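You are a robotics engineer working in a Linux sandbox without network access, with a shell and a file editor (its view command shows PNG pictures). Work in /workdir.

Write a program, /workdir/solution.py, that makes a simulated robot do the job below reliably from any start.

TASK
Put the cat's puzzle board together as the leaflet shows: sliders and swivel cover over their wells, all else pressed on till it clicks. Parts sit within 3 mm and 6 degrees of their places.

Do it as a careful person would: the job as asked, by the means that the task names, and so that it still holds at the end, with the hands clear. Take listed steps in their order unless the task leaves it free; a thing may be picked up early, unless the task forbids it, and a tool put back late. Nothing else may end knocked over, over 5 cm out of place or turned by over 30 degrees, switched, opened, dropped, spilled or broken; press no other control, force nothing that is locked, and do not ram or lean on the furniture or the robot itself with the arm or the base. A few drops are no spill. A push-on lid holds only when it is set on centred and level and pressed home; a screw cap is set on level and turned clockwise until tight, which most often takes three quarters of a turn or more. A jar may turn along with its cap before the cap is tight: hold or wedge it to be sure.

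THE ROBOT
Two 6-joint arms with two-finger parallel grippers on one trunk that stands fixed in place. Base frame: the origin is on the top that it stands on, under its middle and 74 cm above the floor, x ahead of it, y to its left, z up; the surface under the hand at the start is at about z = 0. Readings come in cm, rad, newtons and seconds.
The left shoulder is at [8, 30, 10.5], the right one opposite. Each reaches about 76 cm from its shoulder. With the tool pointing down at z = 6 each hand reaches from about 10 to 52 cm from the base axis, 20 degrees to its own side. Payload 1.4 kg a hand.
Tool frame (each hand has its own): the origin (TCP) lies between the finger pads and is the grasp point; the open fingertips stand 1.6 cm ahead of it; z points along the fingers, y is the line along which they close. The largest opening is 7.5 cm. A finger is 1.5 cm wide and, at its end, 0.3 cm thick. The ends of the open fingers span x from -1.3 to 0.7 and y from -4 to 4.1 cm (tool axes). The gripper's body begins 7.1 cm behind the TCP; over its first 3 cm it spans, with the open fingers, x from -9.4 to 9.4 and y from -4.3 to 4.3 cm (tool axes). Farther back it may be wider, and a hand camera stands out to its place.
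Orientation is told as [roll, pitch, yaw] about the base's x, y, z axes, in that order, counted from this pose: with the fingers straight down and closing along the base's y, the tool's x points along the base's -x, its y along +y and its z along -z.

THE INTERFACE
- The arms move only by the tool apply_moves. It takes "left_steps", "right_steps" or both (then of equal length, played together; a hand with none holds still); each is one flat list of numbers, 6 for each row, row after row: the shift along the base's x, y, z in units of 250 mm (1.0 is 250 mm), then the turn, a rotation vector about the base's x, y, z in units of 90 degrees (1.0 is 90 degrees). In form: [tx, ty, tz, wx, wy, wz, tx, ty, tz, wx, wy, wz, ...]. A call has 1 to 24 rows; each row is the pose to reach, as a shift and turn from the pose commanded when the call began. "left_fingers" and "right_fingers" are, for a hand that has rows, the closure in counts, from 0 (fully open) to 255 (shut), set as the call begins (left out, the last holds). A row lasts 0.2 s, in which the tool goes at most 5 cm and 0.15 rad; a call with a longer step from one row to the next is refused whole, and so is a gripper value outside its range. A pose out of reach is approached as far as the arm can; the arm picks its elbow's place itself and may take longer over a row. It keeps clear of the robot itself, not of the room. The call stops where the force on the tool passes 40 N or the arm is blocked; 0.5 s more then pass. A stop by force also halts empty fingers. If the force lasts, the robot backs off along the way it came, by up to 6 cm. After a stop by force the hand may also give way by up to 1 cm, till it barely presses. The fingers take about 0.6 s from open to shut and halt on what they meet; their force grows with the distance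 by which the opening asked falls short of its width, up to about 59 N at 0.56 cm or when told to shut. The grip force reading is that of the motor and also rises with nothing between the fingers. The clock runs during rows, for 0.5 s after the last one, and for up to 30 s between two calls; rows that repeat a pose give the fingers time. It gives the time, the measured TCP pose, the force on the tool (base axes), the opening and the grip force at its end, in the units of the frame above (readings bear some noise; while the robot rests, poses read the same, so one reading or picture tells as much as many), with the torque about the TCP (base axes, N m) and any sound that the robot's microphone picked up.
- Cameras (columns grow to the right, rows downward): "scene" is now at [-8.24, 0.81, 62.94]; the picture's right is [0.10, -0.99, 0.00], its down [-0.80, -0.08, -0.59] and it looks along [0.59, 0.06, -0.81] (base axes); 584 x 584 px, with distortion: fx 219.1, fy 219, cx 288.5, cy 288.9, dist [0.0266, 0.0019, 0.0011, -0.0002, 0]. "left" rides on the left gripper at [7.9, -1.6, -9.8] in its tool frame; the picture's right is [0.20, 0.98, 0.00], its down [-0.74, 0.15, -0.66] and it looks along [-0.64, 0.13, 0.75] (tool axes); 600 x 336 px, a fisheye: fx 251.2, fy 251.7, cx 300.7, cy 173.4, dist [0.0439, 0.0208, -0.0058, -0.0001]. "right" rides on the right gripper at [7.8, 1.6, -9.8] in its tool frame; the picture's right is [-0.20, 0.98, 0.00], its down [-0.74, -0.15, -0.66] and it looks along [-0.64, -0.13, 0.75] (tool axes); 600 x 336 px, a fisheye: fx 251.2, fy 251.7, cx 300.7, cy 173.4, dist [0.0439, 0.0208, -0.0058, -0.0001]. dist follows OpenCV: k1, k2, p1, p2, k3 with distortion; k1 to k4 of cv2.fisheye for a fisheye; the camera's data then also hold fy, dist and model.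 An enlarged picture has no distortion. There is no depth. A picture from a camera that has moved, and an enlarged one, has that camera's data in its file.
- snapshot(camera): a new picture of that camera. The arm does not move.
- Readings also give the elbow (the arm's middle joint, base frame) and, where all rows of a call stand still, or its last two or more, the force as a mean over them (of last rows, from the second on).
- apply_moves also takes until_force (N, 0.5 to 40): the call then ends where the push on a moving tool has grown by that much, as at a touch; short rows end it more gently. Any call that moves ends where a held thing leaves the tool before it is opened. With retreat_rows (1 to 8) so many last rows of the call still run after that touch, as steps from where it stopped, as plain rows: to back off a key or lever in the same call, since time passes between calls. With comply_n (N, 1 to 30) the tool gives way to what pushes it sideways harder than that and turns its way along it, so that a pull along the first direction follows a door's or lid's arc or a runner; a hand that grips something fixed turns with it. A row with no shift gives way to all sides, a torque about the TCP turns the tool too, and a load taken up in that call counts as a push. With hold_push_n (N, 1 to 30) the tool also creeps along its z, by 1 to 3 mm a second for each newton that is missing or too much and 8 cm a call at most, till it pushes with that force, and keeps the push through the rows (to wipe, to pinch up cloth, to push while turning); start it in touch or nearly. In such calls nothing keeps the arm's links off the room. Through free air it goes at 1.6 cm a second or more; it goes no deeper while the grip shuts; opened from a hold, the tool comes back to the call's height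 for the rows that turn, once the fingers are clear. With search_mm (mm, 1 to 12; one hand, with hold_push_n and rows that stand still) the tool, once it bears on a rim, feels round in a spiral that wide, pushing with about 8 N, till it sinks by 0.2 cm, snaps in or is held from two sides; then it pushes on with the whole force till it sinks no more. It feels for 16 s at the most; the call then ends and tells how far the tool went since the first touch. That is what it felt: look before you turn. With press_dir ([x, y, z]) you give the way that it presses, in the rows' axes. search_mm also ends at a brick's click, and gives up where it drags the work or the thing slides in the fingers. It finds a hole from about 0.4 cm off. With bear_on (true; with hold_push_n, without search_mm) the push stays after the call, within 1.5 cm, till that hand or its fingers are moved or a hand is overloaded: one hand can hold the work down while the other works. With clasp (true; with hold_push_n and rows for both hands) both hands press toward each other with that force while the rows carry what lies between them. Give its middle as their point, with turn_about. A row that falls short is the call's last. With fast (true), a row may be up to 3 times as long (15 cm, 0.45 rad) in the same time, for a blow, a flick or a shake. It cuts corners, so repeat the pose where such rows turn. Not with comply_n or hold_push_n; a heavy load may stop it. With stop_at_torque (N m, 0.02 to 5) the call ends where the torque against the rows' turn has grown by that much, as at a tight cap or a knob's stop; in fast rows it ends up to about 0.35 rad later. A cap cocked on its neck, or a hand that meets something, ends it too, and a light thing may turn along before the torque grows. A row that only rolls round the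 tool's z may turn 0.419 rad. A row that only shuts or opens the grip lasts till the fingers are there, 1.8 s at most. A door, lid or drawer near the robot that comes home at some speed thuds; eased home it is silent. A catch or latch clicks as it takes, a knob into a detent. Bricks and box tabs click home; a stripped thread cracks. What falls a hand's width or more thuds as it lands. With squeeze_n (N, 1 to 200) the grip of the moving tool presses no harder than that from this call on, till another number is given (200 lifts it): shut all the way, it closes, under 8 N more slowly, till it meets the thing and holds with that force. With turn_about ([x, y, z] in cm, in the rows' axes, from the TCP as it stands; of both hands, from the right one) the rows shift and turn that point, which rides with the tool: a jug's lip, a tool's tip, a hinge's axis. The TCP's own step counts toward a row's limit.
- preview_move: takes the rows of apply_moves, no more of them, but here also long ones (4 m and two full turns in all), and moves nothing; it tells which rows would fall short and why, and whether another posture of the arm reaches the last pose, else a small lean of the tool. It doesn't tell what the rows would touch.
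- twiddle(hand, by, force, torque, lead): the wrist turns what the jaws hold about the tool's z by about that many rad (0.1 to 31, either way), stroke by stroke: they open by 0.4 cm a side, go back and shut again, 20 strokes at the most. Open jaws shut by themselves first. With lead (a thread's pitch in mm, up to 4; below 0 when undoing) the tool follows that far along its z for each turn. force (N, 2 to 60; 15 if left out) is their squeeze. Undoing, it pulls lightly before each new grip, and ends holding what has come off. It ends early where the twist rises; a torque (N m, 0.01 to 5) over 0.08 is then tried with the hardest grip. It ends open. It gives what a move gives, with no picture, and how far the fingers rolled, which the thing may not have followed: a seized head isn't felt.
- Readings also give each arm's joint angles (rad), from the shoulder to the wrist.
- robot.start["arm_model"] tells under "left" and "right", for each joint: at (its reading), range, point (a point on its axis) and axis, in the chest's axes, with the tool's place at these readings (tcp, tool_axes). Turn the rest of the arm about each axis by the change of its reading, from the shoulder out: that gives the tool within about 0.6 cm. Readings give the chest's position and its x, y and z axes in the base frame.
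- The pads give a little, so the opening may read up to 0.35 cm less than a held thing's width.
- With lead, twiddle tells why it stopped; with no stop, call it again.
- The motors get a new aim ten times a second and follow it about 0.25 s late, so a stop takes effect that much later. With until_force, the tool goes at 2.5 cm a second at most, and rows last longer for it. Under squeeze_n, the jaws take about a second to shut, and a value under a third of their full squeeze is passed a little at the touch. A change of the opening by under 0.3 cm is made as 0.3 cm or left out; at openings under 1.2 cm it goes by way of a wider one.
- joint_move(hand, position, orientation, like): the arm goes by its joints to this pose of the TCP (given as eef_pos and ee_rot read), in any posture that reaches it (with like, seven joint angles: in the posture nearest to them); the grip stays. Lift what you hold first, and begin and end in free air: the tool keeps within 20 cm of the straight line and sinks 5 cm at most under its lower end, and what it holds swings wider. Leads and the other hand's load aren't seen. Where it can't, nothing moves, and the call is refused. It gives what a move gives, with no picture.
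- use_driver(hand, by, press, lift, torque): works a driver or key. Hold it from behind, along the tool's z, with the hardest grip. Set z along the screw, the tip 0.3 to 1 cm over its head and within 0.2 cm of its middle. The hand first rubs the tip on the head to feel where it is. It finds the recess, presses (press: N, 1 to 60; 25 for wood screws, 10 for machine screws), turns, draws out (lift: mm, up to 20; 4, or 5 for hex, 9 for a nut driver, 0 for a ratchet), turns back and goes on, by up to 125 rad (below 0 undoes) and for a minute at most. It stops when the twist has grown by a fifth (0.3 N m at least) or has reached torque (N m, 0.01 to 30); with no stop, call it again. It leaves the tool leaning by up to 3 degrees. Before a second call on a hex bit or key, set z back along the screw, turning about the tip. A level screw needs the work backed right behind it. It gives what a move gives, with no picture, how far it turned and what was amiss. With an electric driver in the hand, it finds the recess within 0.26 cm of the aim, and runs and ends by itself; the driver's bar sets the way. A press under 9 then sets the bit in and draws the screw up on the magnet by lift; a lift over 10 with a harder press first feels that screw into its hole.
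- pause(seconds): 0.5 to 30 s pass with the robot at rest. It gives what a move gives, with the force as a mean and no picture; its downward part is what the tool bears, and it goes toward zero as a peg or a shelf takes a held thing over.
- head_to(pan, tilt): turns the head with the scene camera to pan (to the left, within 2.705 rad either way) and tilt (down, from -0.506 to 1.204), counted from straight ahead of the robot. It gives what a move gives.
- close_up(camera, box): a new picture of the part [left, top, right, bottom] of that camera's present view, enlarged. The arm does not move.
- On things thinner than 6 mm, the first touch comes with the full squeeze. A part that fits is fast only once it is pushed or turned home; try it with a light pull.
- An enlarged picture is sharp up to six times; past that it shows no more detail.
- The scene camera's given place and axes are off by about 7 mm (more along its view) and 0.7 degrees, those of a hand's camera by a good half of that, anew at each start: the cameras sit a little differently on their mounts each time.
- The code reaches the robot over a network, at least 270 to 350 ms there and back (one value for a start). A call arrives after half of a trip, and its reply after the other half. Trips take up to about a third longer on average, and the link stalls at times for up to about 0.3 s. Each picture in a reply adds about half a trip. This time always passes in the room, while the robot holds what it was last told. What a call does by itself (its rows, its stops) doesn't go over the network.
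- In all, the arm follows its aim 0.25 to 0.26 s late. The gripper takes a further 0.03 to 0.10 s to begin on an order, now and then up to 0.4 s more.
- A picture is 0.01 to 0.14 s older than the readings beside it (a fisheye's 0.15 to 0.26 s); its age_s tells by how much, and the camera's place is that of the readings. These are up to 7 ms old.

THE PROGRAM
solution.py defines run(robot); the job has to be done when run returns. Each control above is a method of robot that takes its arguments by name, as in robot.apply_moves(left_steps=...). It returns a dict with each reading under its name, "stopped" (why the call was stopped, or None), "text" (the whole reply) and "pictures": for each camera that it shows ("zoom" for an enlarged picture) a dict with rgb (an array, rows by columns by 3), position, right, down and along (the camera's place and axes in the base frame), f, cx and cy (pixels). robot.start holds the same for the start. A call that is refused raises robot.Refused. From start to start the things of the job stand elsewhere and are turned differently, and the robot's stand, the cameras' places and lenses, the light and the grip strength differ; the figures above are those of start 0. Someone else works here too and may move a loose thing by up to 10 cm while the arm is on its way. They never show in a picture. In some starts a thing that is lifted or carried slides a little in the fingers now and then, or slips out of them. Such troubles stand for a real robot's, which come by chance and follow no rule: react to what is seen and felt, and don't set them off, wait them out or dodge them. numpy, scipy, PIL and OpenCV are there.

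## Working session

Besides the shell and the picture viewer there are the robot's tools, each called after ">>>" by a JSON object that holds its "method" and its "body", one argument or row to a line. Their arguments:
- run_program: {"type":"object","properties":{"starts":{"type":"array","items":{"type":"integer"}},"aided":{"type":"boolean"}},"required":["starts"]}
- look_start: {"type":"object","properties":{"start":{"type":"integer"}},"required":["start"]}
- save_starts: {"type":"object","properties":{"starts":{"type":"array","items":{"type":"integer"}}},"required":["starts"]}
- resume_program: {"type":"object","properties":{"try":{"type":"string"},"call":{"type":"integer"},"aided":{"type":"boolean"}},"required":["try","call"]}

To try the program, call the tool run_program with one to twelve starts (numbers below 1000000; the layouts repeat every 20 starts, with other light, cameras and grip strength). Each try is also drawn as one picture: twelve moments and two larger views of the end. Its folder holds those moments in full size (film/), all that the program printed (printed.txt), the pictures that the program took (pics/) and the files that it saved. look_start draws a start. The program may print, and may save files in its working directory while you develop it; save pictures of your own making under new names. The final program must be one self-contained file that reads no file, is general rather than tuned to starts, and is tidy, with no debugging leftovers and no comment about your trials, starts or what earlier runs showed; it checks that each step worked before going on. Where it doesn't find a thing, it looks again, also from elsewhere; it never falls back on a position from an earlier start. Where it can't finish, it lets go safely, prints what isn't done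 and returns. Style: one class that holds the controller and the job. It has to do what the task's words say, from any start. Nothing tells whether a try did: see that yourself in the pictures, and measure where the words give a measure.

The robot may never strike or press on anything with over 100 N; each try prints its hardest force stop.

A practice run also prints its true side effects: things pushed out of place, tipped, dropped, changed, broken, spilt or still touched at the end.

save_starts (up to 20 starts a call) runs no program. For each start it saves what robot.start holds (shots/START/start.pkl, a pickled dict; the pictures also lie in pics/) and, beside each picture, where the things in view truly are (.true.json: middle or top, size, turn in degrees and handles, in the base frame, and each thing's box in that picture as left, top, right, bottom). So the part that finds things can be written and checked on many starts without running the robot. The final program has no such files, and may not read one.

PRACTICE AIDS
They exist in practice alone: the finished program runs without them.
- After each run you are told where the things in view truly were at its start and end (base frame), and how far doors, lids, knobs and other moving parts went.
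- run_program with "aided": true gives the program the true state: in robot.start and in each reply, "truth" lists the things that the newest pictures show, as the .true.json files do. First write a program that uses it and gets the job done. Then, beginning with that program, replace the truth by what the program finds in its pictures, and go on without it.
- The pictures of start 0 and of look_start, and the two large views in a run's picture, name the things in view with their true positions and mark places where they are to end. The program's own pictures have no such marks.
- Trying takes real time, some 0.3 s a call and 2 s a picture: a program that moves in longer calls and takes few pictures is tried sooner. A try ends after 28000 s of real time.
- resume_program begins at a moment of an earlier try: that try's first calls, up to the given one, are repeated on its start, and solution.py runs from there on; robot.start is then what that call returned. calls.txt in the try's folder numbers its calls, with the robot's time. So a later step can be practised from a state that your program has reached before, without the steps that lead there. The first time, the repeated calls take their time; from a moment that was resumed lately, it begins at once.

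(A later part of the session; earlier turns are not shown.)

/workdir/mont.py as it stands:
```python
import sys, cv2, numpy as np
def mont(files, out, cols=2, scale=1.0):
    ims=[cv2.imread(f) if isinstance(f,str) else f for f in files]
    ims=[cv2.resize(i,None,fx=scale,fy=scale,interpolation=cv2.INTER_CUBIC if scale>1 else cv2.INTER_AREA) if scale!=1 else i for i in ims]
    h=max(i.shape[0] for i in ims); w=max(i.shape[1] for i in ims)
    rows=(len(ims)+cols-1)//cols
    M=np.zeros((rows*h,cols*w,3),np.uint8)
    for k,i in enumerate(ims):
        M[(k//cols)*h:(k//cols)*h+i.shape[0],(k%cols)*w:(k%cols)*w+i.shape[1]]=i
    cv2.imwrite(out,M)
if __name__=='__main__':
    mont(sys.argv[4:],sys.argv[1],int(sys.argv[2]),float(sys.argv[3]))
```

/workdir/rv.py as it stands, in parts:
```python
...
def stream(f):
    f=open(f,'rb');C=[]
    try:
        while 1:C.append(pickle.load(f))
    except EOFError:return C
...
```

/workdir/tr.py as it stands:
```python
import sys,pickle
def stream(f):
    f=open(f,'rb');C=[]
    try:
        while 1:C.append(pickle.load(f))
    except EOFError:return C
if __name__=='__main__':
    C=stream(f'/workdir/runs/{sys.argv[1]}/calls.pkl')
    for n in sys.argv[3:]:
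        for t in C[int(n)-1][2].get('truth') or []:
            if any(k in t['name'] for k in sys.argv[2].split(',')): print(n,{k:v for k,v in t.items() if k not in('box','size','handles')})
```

View /workdir/v/a.png

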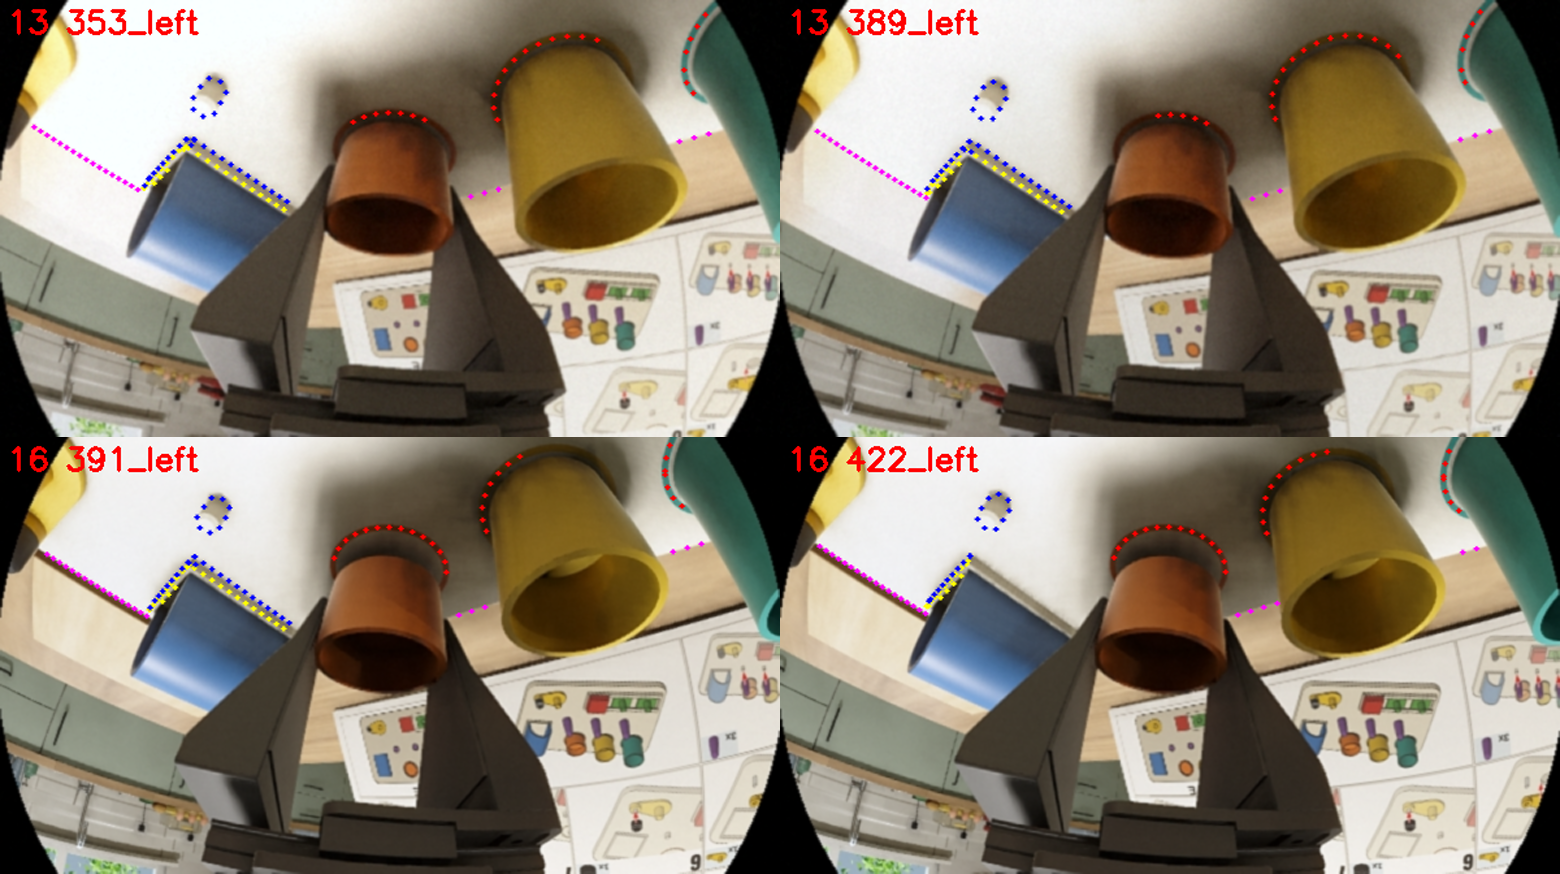

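```bash
cd /workdir && cat src/c_vis.py
```

```text
# ---------------------------------------------------------------- pictures

# Typical white-balanced colours of the parts, from shaded to lit, and of what lies around them.
PALETTE = {
    "green": [(58, 94, 33), (98, 119, 63), (136, 186, 113), (149, 198, 123)],
    "teal": [(11, 40, 35), (48, 64, 49), (65, 136, 129), (104, 160, 151)],
    "blue": [(35, 37, 48), (82, 89, 118), (72, 107, 158), (112, 168, 245)],
    "purple": [(25, 10, 23), (73, 47, 63), (129, 92, 144), (156, 123, 160)],
    "red": [(135, 55, 39), (192, 87, 74), (171, 104, 78)],
    "orange": [(97, 31, 3), (136, 59, 17), (159, 86, 30), (227, 145, 68)],
    "yellow": [(87, 63, 17), (110, 74, 6), (161, 133, 35), (170, 148, 64), (279, 257, 145), (266, 250, 166)],
    "other": [(39, 28, 16), (50, 43, 35), (77, 72, 72), (33, 24, 11), (33, 24, 29), (72, 52, 31), (144, 111, 87),
              (180, 144, 120), (182, 144, 120), (196, 157, 132), (215, 175, 154), (226, 184, 160), (230, 183, 160),
              (248, 210, 189), (255, 210, 189), (301, 262, 241), (322, 290, 272)],
}
COLOURS = [colour for colour in PALETTE if colour != "other"]


def tint(rgb):
    r, g, b = np.moveaxis(np.log(np.asarray(rgb, np.float32) + 8), -1, 0)
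    return np.stack([9 * (r - g), 6 * (b - g), r + g + b], -1)


def colour_table():
    """For each colour, the chance that a pixel shows it, by the square roots of its values."""
    levels = np.arange(64) ** 2 / 15.5
    tints = tint(np.stack(np.meshgrid(levels, levels, levels, indexing="ij"), -1))
    near = np.array([np.logaddexp.reduce([-np.sum((tints - t) ** 2, -1) for t in tint(shades)])
                     for shades in PALETTE.values()])
    return dict(zip(PALETTE, np.exp(near - np.logaddexp.reduce(near))))


CHANCE = colour_table()


def chance(rgb, colour):
    cell = np.int32(np.sqrt(np.clip(rgb, 0, 255) * 15.5) + 0.5)
    return CHANCE[colour][cell[..., 0], cell[..., 1], cell[..., 2]]


def likeness(rgb, colour):
    """How strongly white-balanced pixels show a colour; about 1 on a thing of that colour."""
    r, g, b = np.moveaxis(np.asarray(rgb, np.float32) + 4, -1, 0)
    if colour == "white":
        return 1 - 2.5 * np.abs(np.log(r / b))
    if colour == "wood":
        return 1 + 12 * np.log(g / r ** 0.6 / b ** 0.4) + 1.5 * np.log(g / 180)
    if colour == "dark":
        return 0.8 * np.log(220 / (r + 2 * np.maximum(r - b, 0) + np.abs(g - r)))
    if colour == "black":
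        return 0.6 * np.log(220 / (np.maximum(r, g) + np.abs(r - b) + 8))
    gloom = np.clip((45 - np.maximum(np.maximum(r, g), b)) / 30, 0, 0.6)
    return np.maximum(chance(rgb, colour), gloom)


def view_of(picture, gain=1.0):
    """A picture, white-balanced by a gain, with its camera's lens and pose."""
    u, _, v = np.linalg.svd(np.column_stack([picture[axis] for axis in ("right", "down", "along")]))
    return Record(image=cv2.GaussianBlur(np.float32(picture["rgb"] * gain), (0, 0), 0.7),
                  T=pose(u @ v, picture["position"]), f=np.array([picture["f"], picture.get("fy", picture["f"])]),
                  centre=np.array([picture["cx"], picture["cy"]]), dist=picture.get("dist"), model=picture.get("model"))


def project(view, C):
    """Pixels of points given in the camera's frame."""
    if view.model == "fisheye":
        r = np.hypot(C[..., 0], C[..., 1]) + 1e-9
        t = np.arctan2(r, C[..., 2])
        xy = C[..., :2] * (t * np.polyval([*view.dist[::-1], 1], np.minimum(t, 1.6) ** 2) / r)[..., None]
    else:
        xy = C[..., :2] / np.maximum(C[..., 2:], 0.1)
        if view.model:
            k1, k2, p1, p2, k3 = view.dist
            x, y = xy[..., 0], xy[..., 1]
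            r = x * x + y * y
            gain = 1 + r * (k1 + r * (k2 + r * k3))
            xy = np.stack([x * gain + 2 * p1 * x * y + p2 * (r + 2 * x * x),
                           y * gain + 2 * p2 * x * y + p1 * (r + 2 * y * y)], -1)
    return xy * view.f + view.centre


def pixels(view, points):
    return project(view, apply(inv(view.T), points))


def sample(image, uv):
    flat = np.float32(uv).reshape(-1, 2)
    grid = np.resize(flat, (-(-len(flat) // 1024) or 1, 1024, 2))
    values = cv2.remap(image, grid, None, cv2.INTER_LINEAR, borderMode=cv2.BORDER_REPLICATE)
    return values.reshape(-1, *image.shape[2:])[:len(flat)].reshape(uv.shape[:-1] + image.shape[2:])


def in_sight(view, points, others, border=4):
    """Which points lie in the picture, with none of the others (solid, pose, margin) before them."""
    C = apply(inv(view.T), points)
    uv = project(view, C)
    ok = (uv > border).all(1) & (uv < np.array(view.image.shape[1::-1]) - 1 - border).all(1)
    ok &= C[:, 2] > 0.45 * np.linalg.norm(C, axis=1)
    for shape, T, margin in others:
        back = inv(T)
        ok[ok] = ~blocked(shape, (back @ view.T)[:3, 3], apply(back, points[ok]), margin)
    return ok


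def trace(view, shape, T, others, count):
    """The edges of a solid as the view shows them: pixels, normals and rates of change with the pose."""
    eye = (inv(T) @ view.T)[:3, 3]
    edge = contour(shape, eye, min(12 * shape.radius / count, 0.45))
    W = apply(T, edge.P)
    ok = in_sight(view, W, others)
    W, R = W[ok], T[:3, :3]
    uv = pixels(view, W)
    rate = np.stack([pixels(view, W + 0.01 * axis) - uv for axis in np.eye(3)], -1) / 0.01
    along = unit(np.einsum("nij,nj->ni", rate, edge.along[ok] @ R.T))
    out = np.einsum("nij,nj->ni", rate, edge.out[ok] @ R.T)
    normal = along[:, ::-1] * [1, -1]
    scale = np.sum(normal * out, 1)
    return Record(P=edge.P[ok], kind=edge.kind[ok], uv=uv, along=along, scale=np.abs(scale),
                  normal=normal * np.sign(scale)[:, None], share=ok.mean() if len(ok) else 0.0,
                  rate=np.concatenate([rate, np.cross((W - T[:3, 3])[:, None], rate)], -1),
                  source=[s[ok] for s in edge.source])


def find_edges(view, edge, colour, reach):
    """For each traced point, the offset along its normal (pixels) and the strength of the edge there."""
    steps = np.arange(-int(2 * reach.max()) - 8, int(2 * reach.max()) + 9) / 2
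    line = edge.uv[:, None] + steps[:, None] * edge.normal[:, None]
    sideways = np.linspace(-1, 1, 5) * np.clip(np.median(edge.scale) / 16, 1, 4.5)
    rgb = np.mean([sample(view.image, line + k * edge.along[:, None]) for k in sideways], 0)

    def beside(a, n):
        return np.roll(a, -n, 1), np.roll(a, n, 1)

    level = rgb.mean(2) + 12
    outer, inner = beside(rgb, 1)
    slope = np.linalg.norm(outer - inner, axis=2)
    sharp = np.maximum(slope - 0.6 * np.minimum(*beside(slope, 6)) - 0.4, 0) / level
    strength = np.tanh(4 * sharp)
    face = np.tanh(12 * np.maximum(sharp - np.median(slope) / level, 0))
    outer, inner = beside(level, 3)
    dark, shaded = strength * np.tanh(8 * (outer / inner - 1)), np.clip(5 * (inner / outer - 1.15), 0, 1)
    outer, inner = beside(likeness(rgb, colour), 4)
    rim = np.maximum(np.maximum(np.tanh(3 * (inner - outer)), 0.3 * shaded) * np.clip(3 * inner, 0, 1),
                     0.4 * np.clip(1.7 - 1.7 * np.maximum(outer, outer - inner + 0.3), 0, 1)) * np.tanh(12 * sharp)
    ink = np.minimum(rgb[..., 0], rgb[..., 2])
    half = int(np.clip(0.2 * np.median(edge.scale), 3, 7))
    outer, inner = beside(ink, half)
    valley = outer + inner - 2 * ink
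    ring = np.tanh(8 * (np.minimum(outer, inner) - ink) / level)
    kind = edge.kind[:, None]
    peak = np.where(kind == RING, valley, slope)
    score = np.choose(kind, [rim, ring, face, dark, dark, -dark, strength])
    after, before = beside(peak, 1)
    score = score * ((peak >= after) & (peak >= before) & (np.abs(steps) <= reach[:, None]))
    best = np.arange(len(score)), np.argmax(score * np.exp(-0.7 * (steps / reach[:, None]) ** 2), 1)
    bend = np.minimum(before[best] - 2 * peak[best] + after[best], -1e-6)
    return steps[best[1]] + np.clip((before[best] - after[best]) / bend / 4, -0.3, 0.3), score[best]


def grain(view):
    """The view's sharp edges, as vectors at twice the angle of their normals."""
    level = cv2.GaussianBlur(np.log(view.image + 12), (0, 0), 1)
    slope = np.sum((cv2.Sobel(level, -1, 1, 0) + 1j * cv2.Sobel(level, -1, 0, 1)) ** 2, 2) / 64
    size = np.sqrt(np.abs(slope))
    field = slope / (size ** 2 + 1e-9) * np.tanh(120 * np.maximum(size - cv2.GaussianBlur(size, (0, 0), 2.5), 0))
    soft = 0.033 * view.f[0] / view.T[2, 3]
    return np.hypot(1, soft / 1.2) * cv2.GaussianBlur(np.float32(np.dstack([field.real, field.imag])), (0, 0), soft)


def align(view, shape, T, others, reach):
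    """Shifts a solid across the view onto the picture's grain; gives how well they agree, and the pose."""
    edge = trace(view, shape, T, others, 80)
    across = np.arange(-reach, reach + 0.01, 0.08)
    tries = np.stack(np.meshgrid(across, across), -1).reshape(-1, 2) @ view.T[:3, :2].T
    normal = (edge.normal @ [1, 1j]) ** 2
    found = sample(view.grain, edge.uv + np.einsum("nij,kj->kni", edge.rate[..., :3], tries))
    score = np.einsum("knj,nj->k", found, np.c_[normal.real, normal.imag]) / np.sqrt(60 * len(normal) + 1)
    return score.max() / np.sqrt(edge.share + 0.05), shift(tries[score.argmax()]) @ T


def rough_fit(view, shape, T, cov, others, rounds=5):
    """A random search, narrowed round by round, for the pose whose outline has the right colours."""
    rng = np.random.default_rng(0)
    like = np.clip(likeness(view.image, shape.colour), -0.5, 1)
    grey = np.log(view.image.mean(2) + 10)
    ink = np.log(view.image.max(2) + 10) - np.log(view.image.min(2) + 10)
    ink = np.clip(8 * (ink - cv2.blur(ink, (13, 13))), 0, 1) * (grey > 4.2)
    start, wide = T, np.linalg.inv(cov)
    for _ in range(rounds):
        edge = trace(view, shape, T, others, 90)
        use = edge.kind <= HOLE
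        if use.sum() < 8:
            break
        kind, normal = edge.kind[use], edge.normal[use]
        tries = rng.multivariate_normal(np.zeros(6), cov, 700)
        slide = np.einsum("nij,kj->kni", edge.rate[use], tries)
        gap = np.clip(0.5 * slide.std(0).mean(), 1.5, np.clip(0.5 * np.median(edge.scale), 2, 30))
        uv = edge.uv[use] + slide
        score = np.zeros(uv.shape[:2])
        for which, image, gain in ((RIM, like, 2), (HOLE, -grey, 4)):
            soft, k = cv2.GaussianBlur(image, (0, 0), gap / 2), kind == which
            score[:, k] = np.tanh(gain * (sample(soft, uv[:, k] - gap * normal[k])
                                          - sample(soft, uv[:, k] + gap * normal[k])))
        score[:, kind == RING] = 4 * sample(cv2.GaussianBlur(ink, (0, 0), gap / 2), uv[:, kind == RING])
        off = tries + twist_to(start, T)
        total = score.mean(1) - 0.004 * np.einsum("ki,ij,kj->k", off, wide, off)
        best = tries[np.argsort(-total)[:35]]
        T, cov = moved(T, best.mean(0)), 1.3 * np.cov(best.T) + 0.03 * cov
    return T


def doubts(cov):
    """Likely errors of a pose: twists both ways along the four directions in which it is least sure."""
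    lever = np.array([1, 1, 1, 20, 20, 20])
    sizes, axes = np.linalg.eigh(cov * np.outer(lever, lever))
    return [side * 1.5 * np.sqrt(sizes[k]) * axes[:, k] / lever for k in (5, 4, 3, 2) for side in (1, -1)]


def fit(view, shape, prior, cov, others=(), start=None, reach=0.4, count=200):
    """Fits a solid's pose to the view's edges, given a prior pose and its covariance.

    The result holds the pose T, its covariance, the part of its edges that is in sight (share)
    and the part of these that the picture bears out (match).
    """
    T = prior if start is None else start
    held = np.linalg.inv(cov)
    result = Record(T=T, cov=cov, match=0.0, share=0.0)
    for stage, narrow in enumerate((1, 0.7, 0.45, 0.3, 0.2, 0.12, 0.12)):
        edge = trace(view, shape, T, others, count)
        firm = edge.kind <= HOLE
        if firm.sum() < 8:
            return result
        window = np.clip(reach * narrow * edge.scale, 2.0, 45)
        window[~firm] = np.minimum(window, np.maximum(1.5, 0.1 * edge.scale))[~firm]
        offset, strength = find_edges(view, edge, shape.colour, window)
        weight = strength * (strength > 0.15) * np.where(firm, 1, 0.5 * (stage > 1))
        noise = np.hypot(0.3, 0.012 * edge.scale)
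        weight *= min(1, 10 * shape.radius / firm.sum()) / noise ** 2
        J = np.einsum("ni,nij->nj", edge.normal, edge.rate)
        off, step = twist_to(prior, T), np.zeros(6)
        for _ in range(6):
            miss = offset - J @ step
            w = weight / (1 + (miss / np.maximum(1.5 * noise, 0.25 * window)) ** 2) ** 2
            info = J.T @ (J * w[:, None])
            step = np.linalg.solve(info + held, J.T @ (w * offset) - held @ off)
        T = moved(T, step)
        good = (np.abs(offset - J @ step) < 3 * noise) * np.clip(strength / 0.3, 0, 1)
        result = Record(T=T, cov=np.linalg.inv(info + held), share=edge.share, match=good[firm].mean())
        result.dbg = (edge.uv, firm, good, strength)  #D
    return result
```

```bash
cd /workdir && ./sb 018_start9 | sed -n 12,50p; ./sb 018_start1 | grep -n "peg\|teal"; grep -h "set down" runs/018_start*/log.txt | sed 's/  */ /g; s/; the commanded[^[]*//' | cut -c1-150; grep -h "locate.*white" runs/018_start*/log.txt | awk '{m=$6; if(m<0.5)a++; else if(m<0.6)b++; else if(m<0.7)c++; else if(m<0.8)d++; else e++} END{print a,b,c,d,e}'
```

```text
[220|426] plan tunnel direct 4.4 best 4.4 1 pick 4.2 (4.1 0.2) lean 10 None
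[256|486] DONE tunnel
[262|507] plan teal pot direct 3.3 best 3.3 0 pick 1.2 (0.0 0.1) lean 48 None
[294|564] DONE teal pot
[298|575] plan yellow pot direct 0.4 best 0.4 0 pick 0.3 (0.0 0.1) lean 19 None
[324|617] DONE yellow pot
[329|632] plan orange pot direct 0.3 best 0.3 0 pick 0.1 (0.1 0.3) lean 10 None
[355|671] DONE orange pot
[360|685] plan peg direct inf best 8.9 0 pick 1.1 (0.9 0.0) lean 16 (([41., 31., 2.]), (-0.1))
[377|726] plan peg direct 8.2 best 4.8 0 pick 1.6 (0.5 0.0) lean 45 (([18., 19., 0.]), (1.0))
[397|782] plan peg direct 0.0 best 0.0 0 pick 0.0 (0.0 0.0) lean 0 None
[420|813] DONE peg
[424|826] plan peg direct inf best 5.0 0 pick 1.8 (0.6 0.0) lean 46 (([22., 35., 0.]), (1.0))
[444|882] plan peg direct 0.0 best 0.0 0 pick 0.0 (0.0 0.0) lean 0 None
[483|940] SETBACK the peg isn't seen on its seat
[494|966] plan peg direct inf best 8.4 0 pick 0.6 (0.6 0.0) lean 3 (([41., 31., 2.]), (-0.1))
[512|1010] plan peg direct inf best 4.9 0 pick 1.7 (0.5 0.0) lean 46 (([18., 19., 0.]), (1.0))
[532|1064] plan peg direct 0.0 best 0.0 0 pick 0.0 (0.0 0.0) lean 0 None
[557|1099] DONE peg
[562|1113] plan peg direct inf best 8.8 0 pick 0.7 (0.6 0.1) lean 5 (([41., 35., 2.]), (-0.1))
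[579|1154] plan peg direct inf best 5.0 0 pick 1.7 (0.5 0.1) lean 46 (([22., 43., 0.]), (1.0))
[597|1198] plan peg direct 0.2 best 0.2 0 pick 0.1 (0.0 0.1) lean 10 None
[678|1287] SETBACK the peg doesn't go into its seat
[695|1324] plan peg direct 0.1 best 0.1 0 pick 0.0 (0.0 0.1) lean 10 None
[721|1361] DONE peg
13:[263|504] plan teal pot direct inf best 3.8 0 pick 0.5 (0.0 0.0) lean 30 (([28., 35., 1.]), (1.0))
14:[281|548] plan teal pot direct 0.0 best 0.0 0 pick 0.0 (0.0 0.0) lean 0 None
15:[306|584] DONE teal pot
20:[376|718] plan peg direct inf best 11.7 0 pick 3.3 (3.3 0.0) lean 21 (([28., 35., 2.]), (-0.1))
21:[396|774] plan peg direct inf best 5.0 0 pick 1.4 (0.6 0.0) lean 36 (([40., 39., 1.]), (1.0))
22:[415|827] plan peg direct 0.0 best 0.0 0 pick 0.0 (0.0 0.0) lean 1 None
23:[441|865] DONE peg
24:[446|880] plan peg direct inf best 5.1 0 pick 1.1 (0.6 0.0) lean 29 (([30., 43., 1.]), (1.0))
25:[464|925] plan peg direct 0.0 best 0.0 0 pick 0.0 (0.0 0.0) lean 0 None
26:[490|962] DONE peg
27:[495|978] plan peg direct inf best 5.0 0 pick 1.6 (0.6 0.0) lean 42 (([30., 43., 1.]), (1.0))
28:[514|1029] plan peg direct 0.0 best 0.0 0 pick 0.0 (0.0 0.0) lean 0 None
29:[549|1084] DONE peg
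[275|534] set down [5.1 0.7 0.7] mm [ 0.2 -1.4 -0. ] deg lean 40 tip 18 None [-1.6, -0.7, 5.8]
[390|761] set down [ 0.7 -1.9 2.8] mm [-0.5 -0.6 0.1] deg lean 15 tip 0 stopped in row 8 (left hand): the force on the tool changed by as much as was 
[409|813] set down [2.2 1.1 0.6] mm [ 0.1 -1.2 0.1] deg lean 46 tip 11 None [-3.1, -1.1, 6.3]
[458|912] set down [3.2 1.4 1.3] mm [ 0.4 -0.9 0.1] deg lean 54 tip 11 None [-0.4, 0.2, 5.2]
[508|1015] set down [-2. 1.6 2.2] mm [ 0.8 0.7 -0.5] deg lean 41 tip 11 None [-0.2, -2.0, 5.7]
[183|347] set down [ 1.2 -0. 0.1] mm [-0. -0.3 -0.1] deg lean 37 tip 23 stopped in row 8 (right hand): the force on the tool changed by as much as was
[358|680] set down [-0. -0.2 -0.6] mm [ 0.2 0.1 -0.1] deg lean 20 tip 0 None [3.5, -1.7, 4.8]
[394|756] set down [ 1.2 -0.8 -0.5] mm [ 0.1 -0. -0.2] deg lean 19 tip 0 None [-4.2, 2.9, 0.5]
[427|828] set down [ 0.6 -0. -0.8] mm [-0. 0.1 -0.2] deg lean 20 tip 0 None [3.5, -2.0, 6.7]
[463|904] set down [-0.3 1. -0.7] mm [-0.1 -0.1 -0.1] deg lean 20 tip 0 None [3.1, -2.2, 4.9]
[499|982] set down [ 0.3 0.7 -0.7] mm [-0.1 0. -0.1] deg lean 20 tip 0 None [-2.0, 0.5, 3.3]
[535|1058] set down [-0.4 0.5 -0.8] mm [-0.2 0.1 0. ] deg lean 19 tip 0 None [4.6, -2.4, 5.5]
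[565|1129] set down [ 0.3 -0.2 -1. ] mm [-0.2 0.4 -0.1] deg lean 20 tip 0 None [3.3, -2.1, 8.4]
[601|1206] set down [ 0. -0.7 -0.3] mm [-0. -0.2 -0.3] deg lean 19 tip 0 None [5.1, -2.8, 4.8]
[631|1276] set down [-0.4 -0.2 -1.1] mm [ 0.1 0.3 -0.3] deg lean 20 tip 0 None [-0.2, 0.9, 6.0]
[661|1346] set down [-0. 0.6 -0.5] mm [-0.1 -0.1 0. ] deg lean 20 tip 0 None [5.2, -3.6, 5.5]
[177|320] set down [-0.9 -0.2 -1.1] mm [-0. 0.1 0.1] deg lean 32 tip 23 None [-1.3, 0.2, 7.8]
[271|495] set down [-0.2 0.2 3.5] mm [-0.3 -0.1 0. ] deg lean 21 tip 0 None [1.4, -5.5, 8.2]
[396|749] set down [ 0.1 -0.6 -1.5] mm [-0.1 -0.3 -0.1] deg lean 20 tip 0 None [0.1, -0.4, 2.4]
[427|815] set down [-0.2 -0.3 -1.9] mm [ 0.2 0.1 -0.2] deg lean 20 tip 0 None [1.9, -1.2, 5.8]
[458|882] set down [ 0.5 -1. -1.7] mm [ 0.1 -0. -0.1] deg lean 20 tip 0 None [-0.9, 0.3, 5.6]
[492|954] set down [ 0.4 -0.1 -1.6] mm [-0.2 0.1 0.1] deg lean 20 tip 0 None [0.6, 0.0, 5.1]
[523|1021] set down [ 0.9 0. -1.7] mm [-0.1 -0.4 0.1] deg lean 20 tip 0 None [1.5, -1.6, 7.1]
[554|1088] set down [ 0.5 0.1 -1.9] mm [-0.1 0.1 0.1] deg lean 20 tip 0 None [-4.7, 0.3, 2.0]
[586|1157] set down [-0.2 0.5 -1.8] mm [-0. 0.2 0.1] deg lean 20 tip 0 None [-2.3, 0.1, 4.9]
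[620|1227] set down [ 0.2 -0.2 -1.7] mm [-0.2 -0.1 0. ] deg lean 20 tip 0 None [1.6, -0.7, 6.8]
[654|1298] set down [ 0.6 -0.1 -1.8] mm [-0.2 -0.1 0.1] deg lean 20 tip 0 None [1.4, -0.7, 6.7]
[683|1364] set down [-0.6 0. -1.9] mm [-0. 0.2 -0. ] deg lean 20 tip 0 None [1.6, -0.3, 6.9]
[185|366] set down [ 1. -0.2 -1.4] mm [-0.1 0.2 -0.1] deg lean 36 tip 23 None [3.7, 1.4, 1.0]
[371|714] set down [-0.8 0.9 -0.2] mm [0.1 0. 0. ] deg lean 7 tip 0 None [4.7, -0.5, 9.6]
[389|761] set down [0.2 1.5 2.1] mm [ 0.9 -0. -0.4] deg lean 39 tip 11 None [-1.8, -4.2, 7.9]
[436|862] set down [-3.1 1.8 2.2] mm [ 0.9 1.1 -0.9] deg lean 37 tip 11 None [2.7, -3.2, 10.5]
[506|998] set down [-0.2 0.1 0.2] mm [0. 0.2 0. ] deg lean 4 tip 0 None [4.8, 1.5, 9.4]
[524|1044] set down [-0.3 1.2 4.8] mm [ 1. 0.2 -0.4] deg lean 36 tip 11 stopped in row 7 (left hand): the force on the tool changed by as much as was 
[573|1142] set down [-0.3 0.4 0.1] mm [-0. -0.2 0.4] deg lean 7 tip 0 None [4.7, -0.6, 11.1]
[591|1187] set down [-0.4 -1.7 2.8] mm [-0.9 -0.1 0.7] deg lean 36 tip 11 None [-2.6, 2.3, 9.2]
[684|1300] set down [-0.5 0.3 5.1] mm [-0.1 -0. 0. ] deg lean 11 tip 0 stopped in row 7 (left hand): the force on the tool changed by as much as was a
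7 10 24 24 310
```

```bash
cd /workdir && W=150 ./lg 018_start9 445 494; echo ....; W=150 ./lg 018_start9 598 640 | grep -v "hold m"
```

```text
[446|887] locate left purple match 0.74 share 1.00 surprise [-0.7 0.4 0.3] mm [0.3 -0.1 0.1] deg
[447|890] at grasp [-0.4 -2.2 17.1] mm [0.1 -0.4 0.1] deg None [-1.0, 1.2, 1.2]
[448|892] at grasp [0.3 0. -0.9] mm [-0.2 0.1 0.3] deg None [-0.3, 0.0, 0.9]
[449|894] gripped peg 2.01
[451|896] locate left purple match 1.00 share 0.67 surprise [-0.5 0.9 -0.5] mm [-0.8 1.7 -0.4] deg
[454|903] locate left white match 0.98 share 0.24 surprise [-0.7 -0.8 -0.2] mm [-0.1 0.1 -0. ] deg
[455|903] hold m0.96 [-0.1 0. 0.1] mm [-0.1 -0.3 -0. ] deg
[455|903] off [1.5 1.2 35.1] mm [-0.3 -0.4 0. ] deg in base [-2.14 0.51 6.1 ]
[457|906] locate left white match 0.95 share 0.22 surprise [-1.1 -1.6 0.2] mm [-0.1 0. -0.2] deg
[458|906] hold m0.97 [-0. -0. 0.] mm [0. -0.1 -0. ] deg
[458|906] off [0.5 1.6 22.2] mm [0.2 0.2 -0. ] deg in base [-2.15 0.45 4.82]
[460|908] locate left white match 0.98 share 0.21 surprise [-0.9 -1.4 0. ] mm [-0.1 0. -0.2] deg
[461|908] hold m0.98 [-0. 0. -0.] mm [-0. -0. -0.] deg
[461|908] off [0.3 0.3 16. ] mm [0.1 0.1 -0. ] deg in base [-2.03 0.43 4.19]
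[462|912] lowered [-0.6 -0.4 4.5] mm [-0.1 -0.3 -0. ] deg [3.2, -1.4, 11.3]
[463|912] locate left white match 0.99 share 0.21 surprise [-1.4 -1.6 -1.2] mm [-0.1 0.2 -0.2] deg
[464|912] hold m0.91 [-0. 0.1 -0. ] mm [-0.1 -0. -0. ] deg
[464|912] off [-0.1 0.2 5.9] mm [-0.1 -0.5 0. ] deg in base [-2.02 0.36 3.18]
[465|915] pushed [-1.8 1.3 1.1] mm [-0.1 -0.6 0.1] deg [2.9, -1.4, 24.4]
[469|920] locate left white match 0.95 share 0.22 surprise [-0.8 -1. 0.4] mm [-0.1 0. -0.1] deg
[470|920] askew m0.87 [-0.3 -0.2 5.2] mm [3.3 -1.1 1.2] deg level m0.88
[470|920] measure peg m0.88 [-0.2 0.1 4.1] mm [0.3 0.1 1.4] deg
[470|920] approach [0.02 1.59]
[472|923] locate left white match 0.96 share 0.23 surprise [0.3 -0.1 -0. ] mm [-0.1 0. 0.1] deg
[474|926] locate left white match 0.90 share 0.22 surprise [0.3 0.1 -0.1] mm [-0. 0. 0.1] deg
[476|930] press [-0.4 1. 1.1] mm [-0.1 -0.5 -0. ] deg [2.6, -2.7, 20.2] 1.53
[477|932] press [-1.3 0.6 0.2] mm [-0.1 -0.6 -0.1] deg [-0.7, 1.1, 22.7] 1.53
[478|934] press [-3.4 1.5 -4.5] mm [0.1 -0.3 -0.1] deg [-0.2, 0.4, 26.8] 1.53
[479|935] press [-3.2 2.4 -5.7] mm [0. -0.4 -0.1] deg [2.7, -1.0, 34.8] 1.53
[480|937] said: stopped in row 4 (left hand): the force on the tool passed its limit at 42 N (the readings are from after the stop); the commanded pos
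[480|937] press [-2.9 2.2 1. ] mm [-0.5 -1.1 -0.1] deg [-3.7, 2.8, 12.6] 1.53
[482|940] locate left white match 0.90 share 0.23 surprise [-0.6 -0.9 -0.3] mm [-0. 0.1 -0.1] deg
[483|940] askew m0.15 [4.1 2.5 1.7] mm [-0.3 0.6 0.1] deg level m0.10
[483|940] measure peg m0.10 [0.6 0.3 6.1] mm [-0. 0. 0.] deg
[483|940] SETBACK the peg isn't seen on its seat
[488|949] base match 1.00 [0.2 0.1 -0.1] mm [-0. 0. -0.] deg
 peg [36. 11.9 2.8] tilt 91 m0.87 sh1.00 sc0.76 ld0.13 [0.97] err [0.2 -0.1 -0. ] true tilt 94
 peg [42.6 44.6 2. ] tilt 94 m0.85 sh1.00 sc0.84 ld0.36 [0.89, 1.08, 1.01] err [0.6 -0.1 0.3] true tilt 95
[490|949] scan
 peg [35.8 12. 2.8] tilt 91 m0.84 sh0.98 sc0.80 ld0.32 [1.01, 0.99] err [0.1 -0. 0. ] true tilt 94
 peg [35.9 11.9 2.9] tilt 93 m0.98 sh0.92 sc0.87 ld0.41 [1.15, 1.09, 0.96] err [0.1 -0.1 0.1] true tilt 94
[494|966] sag -0.16 [35.9 11.9 2.89] err [0.1 -0.1 0.1] true tilt 94
[494|966] plan peg direct inf best 8.4 0 pick 0.6 (0.6 0.0) lean 3 (array([41., 31., 2.]), (-0.1))
....
[599|1203] locate left purple match 0.88 share 1.00 surprise [-0.2 1.9 1.3] mm [0.1 0.2 1.1] deg
[600|1206] at grasp [-0.9 0.5 14.2] mm [-0.1 0.1 0.2] deg None [-0.9, -1.1, 1.3]
[601|1207] at grasp [2. 1.5 0.3] mm [-0.1 0.1 0. ] deg None [-0.1, -1.6, 1.7]
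[602|1208] gripped peg 1.87
[604|1210] locate left purple match 0.95 share 0.74 surprise [-1.7 -0.3 1.8] mm [-0.1 -2.1 -0.9] deg
[607|1219] locate left white match 1.00 share 0.13 surprise [0.6 -0.8 0.3] mm [-0.1 -0.1 0.1] deg
[608|1219] off [0.3 2.2 36.4] mm [0.3 0.2 0. ] deg in base [4.79 0.43 6.24]
[610|1222] locate left white match 0.97 share 0.14 surprise [-0.5 -1.8 0.4] mm [-0.1 -0.1 -0. ] deg
[611|1222] off [1.3 1.2 21.8] mm [0.1 -0.1 0. ] deg in base [4.88 0.51 4.78]
[613|1224] locate left white match 1.00 share 0.13 surprise [-0.4 -2. 0.5] mm [-0.1 -0.1 -0.1] deg
[614|1224] off [-0.7 0.9 15.2] mm [0.2 0.1 0. ] deg in base [4.93 0.33 4.12]
[615|1228] lowered [-0.8 0.3 6.2] mm [0.1 -0.2 0.1] deg [4.6, -2.8, 13.3]
[616|1228] locate left white match 0.95 share 0.14 surprise [-0.5 -1.4 -1. ] mm [0. 0.1 -0. ] deg
[617|1228] locate left purple match 0.85 share 0.80 surprise [-1.2 1.5 1.2] mm [1.6 1. -0.3] deg
[617|1228] off [-1.6 1.7 9. ] mm [1.6 0.7 -0. ] deg in base [4.91 0.27 3.5 ]
[619|1231] locate left white match 1.00 share 0.13 surprise [0.3 -0.9 0.7] mm [-0.2 -0.1 0.1] deg
[620|1231] off [0.2 0.1 21.2] mm [0.4 0.1 0. ] deg in base [5.01 0.42 4.72]
[622|1233] locate left white match 0.98 share 0.11 surprise [0.9 -0.3 0.3] mm [-0.2 -0.1 0.2] deg
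[623|1233] off [-0.2 -2.4 23.7] mm [-0.2 0.2 -0. ] deg in base [5.24 0.42 4.97]
[625|1236] locate left white match 1.00 share 0.10 surprise [0.9 -0.5 0.4] mm [-0.2 -0.1 0.2] deg
[626|1236] off [-1.6 1.7 14. ] mm [0.3 0.5 -0. ] deg in base [4.87 0.25 4. ]
[627|1239] lowered [-2.9 1. 6.4] mm [-0.1 -0.1 -0.1] deg [-2.1, 2.2, 12.9]
[628|1239] locate left white match 0.92 share 0.13 surprise [-0.1 -1. -1.5] mm [0. 0. 0.] deg
[629|1239] off [-1.7 1.9 8.4] mm [-0.3 -0.2 0. ] deg in base [4.82 0.2 3.44]
[631|1242] locate left white match 1.00 share 0.13 surprise [-0.4 -1.6 0.3] mm [-0.1 -0.1 -0.1] deg
[632|1242] off [2.6 -2.2 21.4] mm [-0. 0.1 -0. ] deg in base [5.19 0.69 4.73]
[634|1244] locate left white match 1.00 share 0.13 surprise [0.5 -0.6 0.6] mm [-0.1 -0.1 0.1] deg
[635|1244] off [1.4 -1.1 20.4] mm [-0. 0.1 -0. ] deg in base [5.1 0.56 4.64]
[637|1247] locate left white match 1.00 share 0.12 surprise [0.5 -0.7 0.8] mm [-0.1 -0.1 0. ] deg
[638|1247] off [0.6 0.7 15.3] mm [-0.1 -0.3 0. ] deg in base [4.92 0.44 4.13]
[639|1250] said: stopped in row 7 (left hand): touch
[639|1250] lowered [-0.3 0.6 14.9] mm [-0.3 -0.6 -0. ] deg [-4.4, 4.0, -0.4]
[640|1250] locate left white match 0.98 share 0.13 surprise [-0. -1.1 -0.2] mm [-0. -0. 0.] deg
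```

```bash
cd /workdir && W=130 ./lg 018_start9 641 721 | grep "lowered\|pushed\|said\|press\|measure" ; for r in 018_start1 018_start9 016_start0 016_start6; do echo $r; awk '/plan peg/{p=1} p' runs/$r/log.txt | grep "lowered\|pushed\|snap\|press \|measure" | sed 's/  */ /g; s/\[ /[/g' | cut -c1-110 | head -24; done; python3 - <<'EOF'
from rv import *
C=stream('runs/018_start9/calls.pkl')
for n in range(465,483):
    name,kw,r=C[n-1];print(n,name,kw.get('left_fingers'),r.get('left_gripper_width'),r.get('left_grasp_force'),r.get('left_eef_pos'))
EOF
```

```text
[651|1262] lowered [-1.6 2.4 6.5] mm [-0.2 -0.1 0.1] deg [3.2, -3.8, 14.2]
[663|1273] lowered [-2. 1.3 7.3] mm [-0.1 -0.6 0. ] deg [1.8, 0.1, 14.9]
[675|1284] said: stopped in row 6 (left hand): touch
[675|1284] lowered [-1.9 -0.7 15.1] mm [-0.1 -0. 0. ] deg [-4.8, 3.9, -0.1]
[684|1300] said: stopped in row 7 (left hand): touch
[713|1353] lowered [-0.9 0.4 4.5] mm [-0.1 -0.3 0. ] deg [1.0, -2.7, 10.7]
[716|1356] said: heard: snap
[716|1356] pushed [-1.2 1.1 -1.7] mm [-0.2 -0.5 -0. ] deg [-0.2, -1.1, 24.4]
[721|1361] measure peg m0.86 [-0.3 0.4 0.6] mm [0.3 0.1 -1.2] deg
018_start1
[433|857] lowered [-0.2 0.4 3.4] mm [0.1 0.1 0.1] deg [2.1, -1.8, 14.4]
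[436|860] said: heard: snap
[436|860] pushed [-2.1 1. -1.1] mm [0.3 0.5 -0. ] deg [3.2, -2.1, 25.0]
[441|865] measure peg m0.90 [-0.3 -0.1 0.9] mm [0.2 -0.1 -0.1] deg
[482|954] lowered [-0.1 -0.3 4.7] mm [-0.2 -0.3 -0. ] deg [-1.7, 1.9, 1.9]
[485|958] said: heard: snap
[485|958] pushed [-1.3 1.4 -2. ] mm [-0.1 -0.3 0. ] deg [0.6, -1.8, 22.9]
[490|962] measure peg m0.89 [-0.2 0.1 1.2] mm [0.3 -0.1 -0.7] deg
[532|1060] lowered [-0.3 -0.1 4.8] mm [-0.2 -0.3 0.1] deg [1.4, -2.2, 14.7]
[535|1063] pushed [-1.1 1.8 1.8] mm [-0.4 -0.3 0.1] deg [1.7, -2.1, 24.9]
[540|1068] measure peg m0.83 [0.1 0.3 3.6] mm [0. -0.3 0.2] deg
[546|1078] press [-0. 0.2 -0.6] mm [-0.2 -0. 0.3] deg [2.3, -3.1, 15.5] 0.92
[547|1080] press [-1.1 1.4 -2.2] mm [-0.2 -0.2 0.3] deg [1.3, -2.3, 24.0] 0.92
[548|1081] said: heard: snap | stopped in row 5 (left hand): the force on the tool passed its limit at 40 N (t
[548|1081] press [-0.9 0.7 -3. ] mm [-0.4 -0.3 0.3] deg [-0.8, 0.1, 6.3] 0.9
018_start9
[414|809] said: heard: snap
[414|809] lowered [-0.2 0.4 1.6] mm [-0.6 -0.6 0.1] deg [3.3, -2.1, 8.0]
[420|813] measure peg m0.88 [-0.4 0.3 0.5] mm [0.1 -0.1 0. ] deg
[462|912] lowered [-0.6 -0.4 4.5] mm [-0.1 -0.3 -0. ] deg [3.2, -1.4, 11.3]
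[465|915] pushed [-1.8 1.3 1.1] mm [-0.1 -0.6 0.1] deg [2.9, -1.4, 24.4]
[470|920] measure peg m0.88 [-0.2 0.1 4.1] mm [0.3 0.1 1.4] deg
[476|930] press [-0.4 1. 1.1] mm [-0.1 -0.5 -0. ] deg [2.6, -2.7, 20.2] 1.53
[477|932] press [-1.3 0.6 0.2] mm [-0.1 -0.6 -0.1] deg [-0.7, 1.1, 22.7] 1.53
[478|934] press [-3.4 1.5 -4.5] mm [0.1 -0.3 -0.1] deg [-0.2, 0.4, 26.8] 1.53
[479|935] press [-3.2 2.4 -5.7] mm [0. -0.4 -0.1] deg [2.7, -1.0, 34.8] 1.53
[480|937] said: stopped in row 4 (left hand): the force on the tool passed its limit at 42 N (the readings are
[480|937] press [-2.9 2.2 1. ] mm [-0.5 -1.1 -0.1] deg [-3.7, 2.8, 12.6] 1.53
[483|940] measure peg m0.10 [0.6 0.3 6.1] mm [-0. 0. 0.] deg
[549|1091] lowered [-0.4 -0.2 4.3] mm [-0.3 -0.5 -0. ] deg [0.1, 0.2, 11.6]
[552|1094] said: heard: snap
[552|1094] pushed [-0.9 0.1 -0.8] mm [-0.5 -0.8 -0. ] deg [2.5, -1.6, 23.5]
[557|1099] measure peg m0.87 [-0.4 -0.2 1.4] mm [0.2 -0.2 0.5] deg
[615|1228] lowered [-0.8 0.3 6.2] mm [0.1 -0.2 0.1] deg [4.6, -2.8, 13.3]
[627|1239] lowered [-2.9 1. 6.4] mm [-0.1 -0.1 -0.1] deg [-2.1, 2.2, 12.9]
[639|1250] lowered [-0.3 0.6 14.9] mm [-0.3 -0.6 -0. ] deg [-4.4, 4.0, -0.4]
[651|1262] lowered [-1.6 2.4 6.5] mm [-0.2 -0.1 0.1] deg [3.2, -3.8, 14.2]
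[663|1273] lowered [-2. 1.3 7.3] mm [-0.1 -0.6 0. ] deg [1.8, 0.1, 14.9]
[675|1284] lowered [-1.9 -0.7 15.1] mm [-0.1 -0. 0. ] deg [-4.8, 3.9, -0.1]
[713|1353] lowered [-0.9 0.4 4.5] mm [-0.1 -0.3 0. ] deg [1.0, -2.7, 10.7]
016_start0
[418|801] lowered [0.2 -0.6 4.7] mm [-0.2 -0.4 -0.2] deg [-1.6, 0.7, 1.9]
[421|804] pushed [-1.9 1.6 1.5] mm [0. -0.2 -0. ] deg [2.4, -1.3, 25.6]
[426|809] measure peg m0.84 [0. 1. 1.8] mm [0.3 -0.1 -0.1] deg
[432|819] press [-5.7 3.2 0.1] mm [0.6 1. -0.2] deg [2.6, -1.4, 23.0] 0.98
[433|820] press [-7.3 4.1 -3. ] mm [0.8 1.2 -0.3] deg [1.7, -0.3, 27.3] 1.02
[434|822] press [-8. 4.6 -5.2] mm [0.7 1.2 -0.3] deg [4.5, -3.7, 37.5] 1.09
[435|824] said: stopped in row 2 (left hand): the force on the tool passed its limit at 44 N (the readings are
[435|824] press [-6.5 3.8 -0.5] mm [0.3 0.5 -0.2] deg [-0.5, 0.2, 16.7] 1.1
[436|825] said: stopped in row 4 (left hand): the held thing left the tool; the commanded pose is now the meas
[438|825] measure peg m0.89 [-0.3 -0.1 3.4] mm [0. -0.2 0.9] deg
[444|835] press [-3.4 3.7 -4.1] mm [0.6 0.7 -0. ] deg [-0.3, -0.7, 23.6] 1.04
[445|837] said: stopped in row 4 (left hand): the force on the tool passed its limit at 55 N (the readings are
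[445|837] press [-4.1 5.3 -7.8] mm [1. 0.3 -0. ] deg [2.2, -3.9, 21.1] 1.11
[446|838] said: heard: snap | stopped in row 3 (left hand): the held thing left the tool; the commanded pose i
[504|961] lowered [-0.3 0.3 5.1] mm [-0.1 -0.3 -0.1] deg [-0.6, 0.1, 3.9]
[507|964] said: heard: snap
[507|964] pushed [-1.4 1.6 -1.7] mm [-0.1 -0.2 0. ] deg [3.3, -2.2, 24.3]
[512|969] measure peg m0.87 [-0.3 0. 1.2] mm [0.1 -0.2 0.5] deg
[553|1054] lowered [0.5 0.5 2.6] mm [0.3 -0.3 0. ] deg [0.8, -1.9, 8.3]
[556|1058] said: heard: snap
[556|1058] pushed [-1.3 1.3 -2.3] mm [0.2 -0.4 -0. ] deg [2.9, -2.5, 26.8]
[561|1062] measure peg m0.83 [-0.3 0.2 0.7] mm [0.4 -0.1 0.3] deg
016_start6
[577|1197] lowered [-0.4 0.1 4.5] mm [-0.4 -0.2 -0.1] deg [2.9, -0.6, 12.4]
[580|1201] said: heard: snap
[580|1201] pushed [0.2 0.8 -0.2] mm [-0.4 -0.4 -0. ] deg [1.4, -2.1, 21.8]
[585|1206] measure peg m0.86 [-0.1 0.6 -0.6] mm [0.5 -0.3 0.1] deg
[646|1342] lowered [-0.7 -0.7 4.5] mm [-0.3 -0.2 -0.2] deg [4.3, -3.3, 13.3]
[649|1345] said: heard: snap
[649|1345] pushed [-1.6 1.8 -1.6] mm [-0.3 -0.2 0. ] deg [3.1, -2.2, 24.6]
[654|1351] measure peg m0.87 [-0.4 -0.1 1.6] mm [0.1 -0.1 0.2] deg
[716|1492] lowered [-0.3 1.5 4.5] mm [-0.2 -0. -0. ] deg [2.4, -3.0, 12.0]
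[719|1496] said: heard: snap
[719|1496] pushed [-0.8 1.7 -1.2] mm [-0.3 -0.2 0. ] deg [-2.4, 1.6, 25.0]
[724|1500] measure peg m0.89 [-0.7 -0.3 1.7] mm [-0.1 -0.2 -0.4] deg
465 apply_moves None 2.01 59.3 [37.31, 8.88, 4.24]
466 apply_moves None 2.01 59.5 [37.43, 8.73, 4.47]
467 apply_moves 145 3.2 0.0 [37.5, 8.55, 3.77]
468 apply_moves None 3.2 0.1 [37.51, 8.57, 7.99]
469 snapshot None None None None
470 close_up None None None None
471 apply_moves 224 1.53 60.0 [37.57, 8.84, 11.33]
472 snapshot None None None None
473 apply_moves None 1.53 60.6 [37.84, 8.93, 10.1]
474 snapshot None None None None
475 apply_moves None 1.53 60.1 [37.72, 8.93, 9.03]
476 apply_moves None 1.53 60.3 [37.66, 9.05, 8.81]
477 apply_moves None 1.53 60.1 [37.57, 9.01, 8.72]
478 apply_moves None 1.53 59.7 [37.36, 9.09, 8.25]
479 apply_moves None 1.53 59.9 [37.37, 9.18, 8.13]
480 apply_moves None 1.53 60.9 [37.41, 9.16, 8.8]
481 apply_moves None 1.53 60.1 [37.44, 9.14, 12.64]
482 snapshot None None None None
```

```bash
cd /workdir && python3 rv.py 4 0.65 018_start9:614,617,629,653,712,715,464,549 2>&1 | tail -3; python3 tr.py 018_start9 peg 614 616 617 628 629 652 664 712 714 2>&1 | cut -c1-220
```

```text
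    return _P[run][n]
           ~~~~~~~^^^
KeyError: 549
614 {'name': 'purple peg', 'centre': [38.4, 15.6, 4.5], 'yaw': 104.0, 'tilt': 0, 'foot_top_z': [1.9, 7.2]}
614 {'name': 'purple peg', 'centre': [37.8, 8.7, 4.5], 'yaw': -175.0, 'tilt': 1, 'foot_top_z': [1.8, 7.1]}
614 {'name': 'purple peg', 'centre': [37.3, 1.5, 5.6], 'yaw': 39.0, 'tilt': 2, 'foot_top_z': [3.0, 8.3]}
616 {'name': 'purple peg', 'centre': [38.4, 15.6, 4.5], 'yaw': 104.0, 'tilt': 0, 'foot_top_z': [1.9, 7.2]}
616 {'name': 'purple peg', 'centre': [37.8, 8.7, 4.5], 'yaw': -175.0, 'tilt': 1, 'foot_top_z': [1.8, 7.1]}
616 {'name': 'purple peg', 'centre': [37.4, 1.5, 4.9], 'yaw': 39.0, 'tilt': 6, 'foot_top_z': [2.2, 7.6]}
617 {'name': 'purple peg', 'centre': [38.4, 15.6, 4.5], 'yaw': 104.0, 'tilt': 0, 'foot_top_z': [1.9, 7.2]}
617 {'name': 'purple peg', 'centre': [37.8, 8.7, 4.5], 'yaw': -175.0, 'tilt': 1, 'foot_top_z': [1.8, 7.1]}
617 {'name': 'purple peg', 'centre': [37.4, 1.5, 4.9], 'yaw': 39.0, 'tilt': 6, 'foot_top_z': [2.2, 7.6]}
628 {'name': 'purple peg', 'centre': [38.4, 15.6, 4.5], 'yaw': 104.0, 'tilt': 0, 'foot_top_z': [1.9, 7.2]}
628 {'name': 'purple peg', 'centre': [37.8, 8.7, 4.5], 'yaw': -175.0, 'tilt': 1, 'foot_top_z': [1.8, 7.1]}
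628 {'name': 'purple peg', 'centre': [37.3, 1.5, 4.8], 'yaw': 39.0, 'tilt': 4, 'foot_top_z': [2.2, 7.5]}
629 {'name': 'purple peg', 'centre': [38.4, 15.6, 4.5], 'yaw': 104.0, 'tilt': 0, 'foot_top_z': [1.9, 7.2]}
629 {'name': 'purple peg', 'centre': [37.8, 8.7, 4.5], 'yaw': -175.0, 'tilt': 1, 'foot_top_z': [1.8, 7.1]}
629 {'name': 'purple peg', 'centre': [37.3, 1.5, 4.8], 'yaw': 39.0, 'tilt': 4, 'foot_top_z': [2.2, 7.5]}
652 {'name': 'purple peg', 'centre': [38.4, 15.6, 4.5], 'yaw': 104.0, 'tilt': 0, 'foot_top_z': [1.9, 7.2]}
652 {'name': 'purple peg', 'centre': [37.8, 8.7, 4.5], 'yaw': -175.0, 'tilt': 1, 'foot_top_z': [1.8, 7.1]}
652 {'name': 'purple peg', 'centre': [37.4, 1.5, 4.8], 'yaw': 39.0, 'tilt': 4, 'foot_top_z': [2.2, 7.5]}
664 {'name': 'purple peg', 'centre': [38.4, 15.6, 4.5], 'yaw': 104.0, 'tilt': 0, 'foot_top_z': [1.9, 7.2]}
664 {'name': 'purple peg', 'centre': [37.8, 8.7, 4.5], 'yaw': -175.0, 'tilt': 1, 'foot_top_z': [1.8, 7.1]}
664 {'name': 'purple peg', 'centre': [37.3, 1.5, 4.9], 'yaw': 39.0, 'tilt': 4, 'foot_top_z': [2.2, 7.6]}
712 {'name': 'purple peg', 'centre': [38.4, 15.6, 4.5], 'yaw': 104.0, 'tilt': 0, 'foot_top_z': [1.9, 7.2]}
712 {'name': 'purple peg', 'centre': [37.8, 8.6, 4.5], 'yaw': -175.0, 'tilt': 0, 'foot_top_z': [1.8, 7.1]}
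712 {'name': 'purple peg', 'centre': [37.2, 1.7, 5.8], 'yaw': 35.0, 'tilt': 1, 'foot_top_z': [3.2, 8.5]}
714 {'name': 'purple peg', 'centre': [38.4, 15.6, 4.5], 'yaw': 104.0, 'tilt': 0, 'foot_top_z': [1.9, 7.2]}
714 {'name': 'purple peg', 'centre': [37.8, 8.6, 4.5], 'yaw': -175.0, 'tilt': 0, 'foot_top_z': [1.8, 7.1]}
714 {'name': 'purple peg', 'centre': [37.2, 1.7, 4.9], 'yaw': 35.0, 'tilt': 2, 'foot_top_z': [2.3, 7.6]}
```

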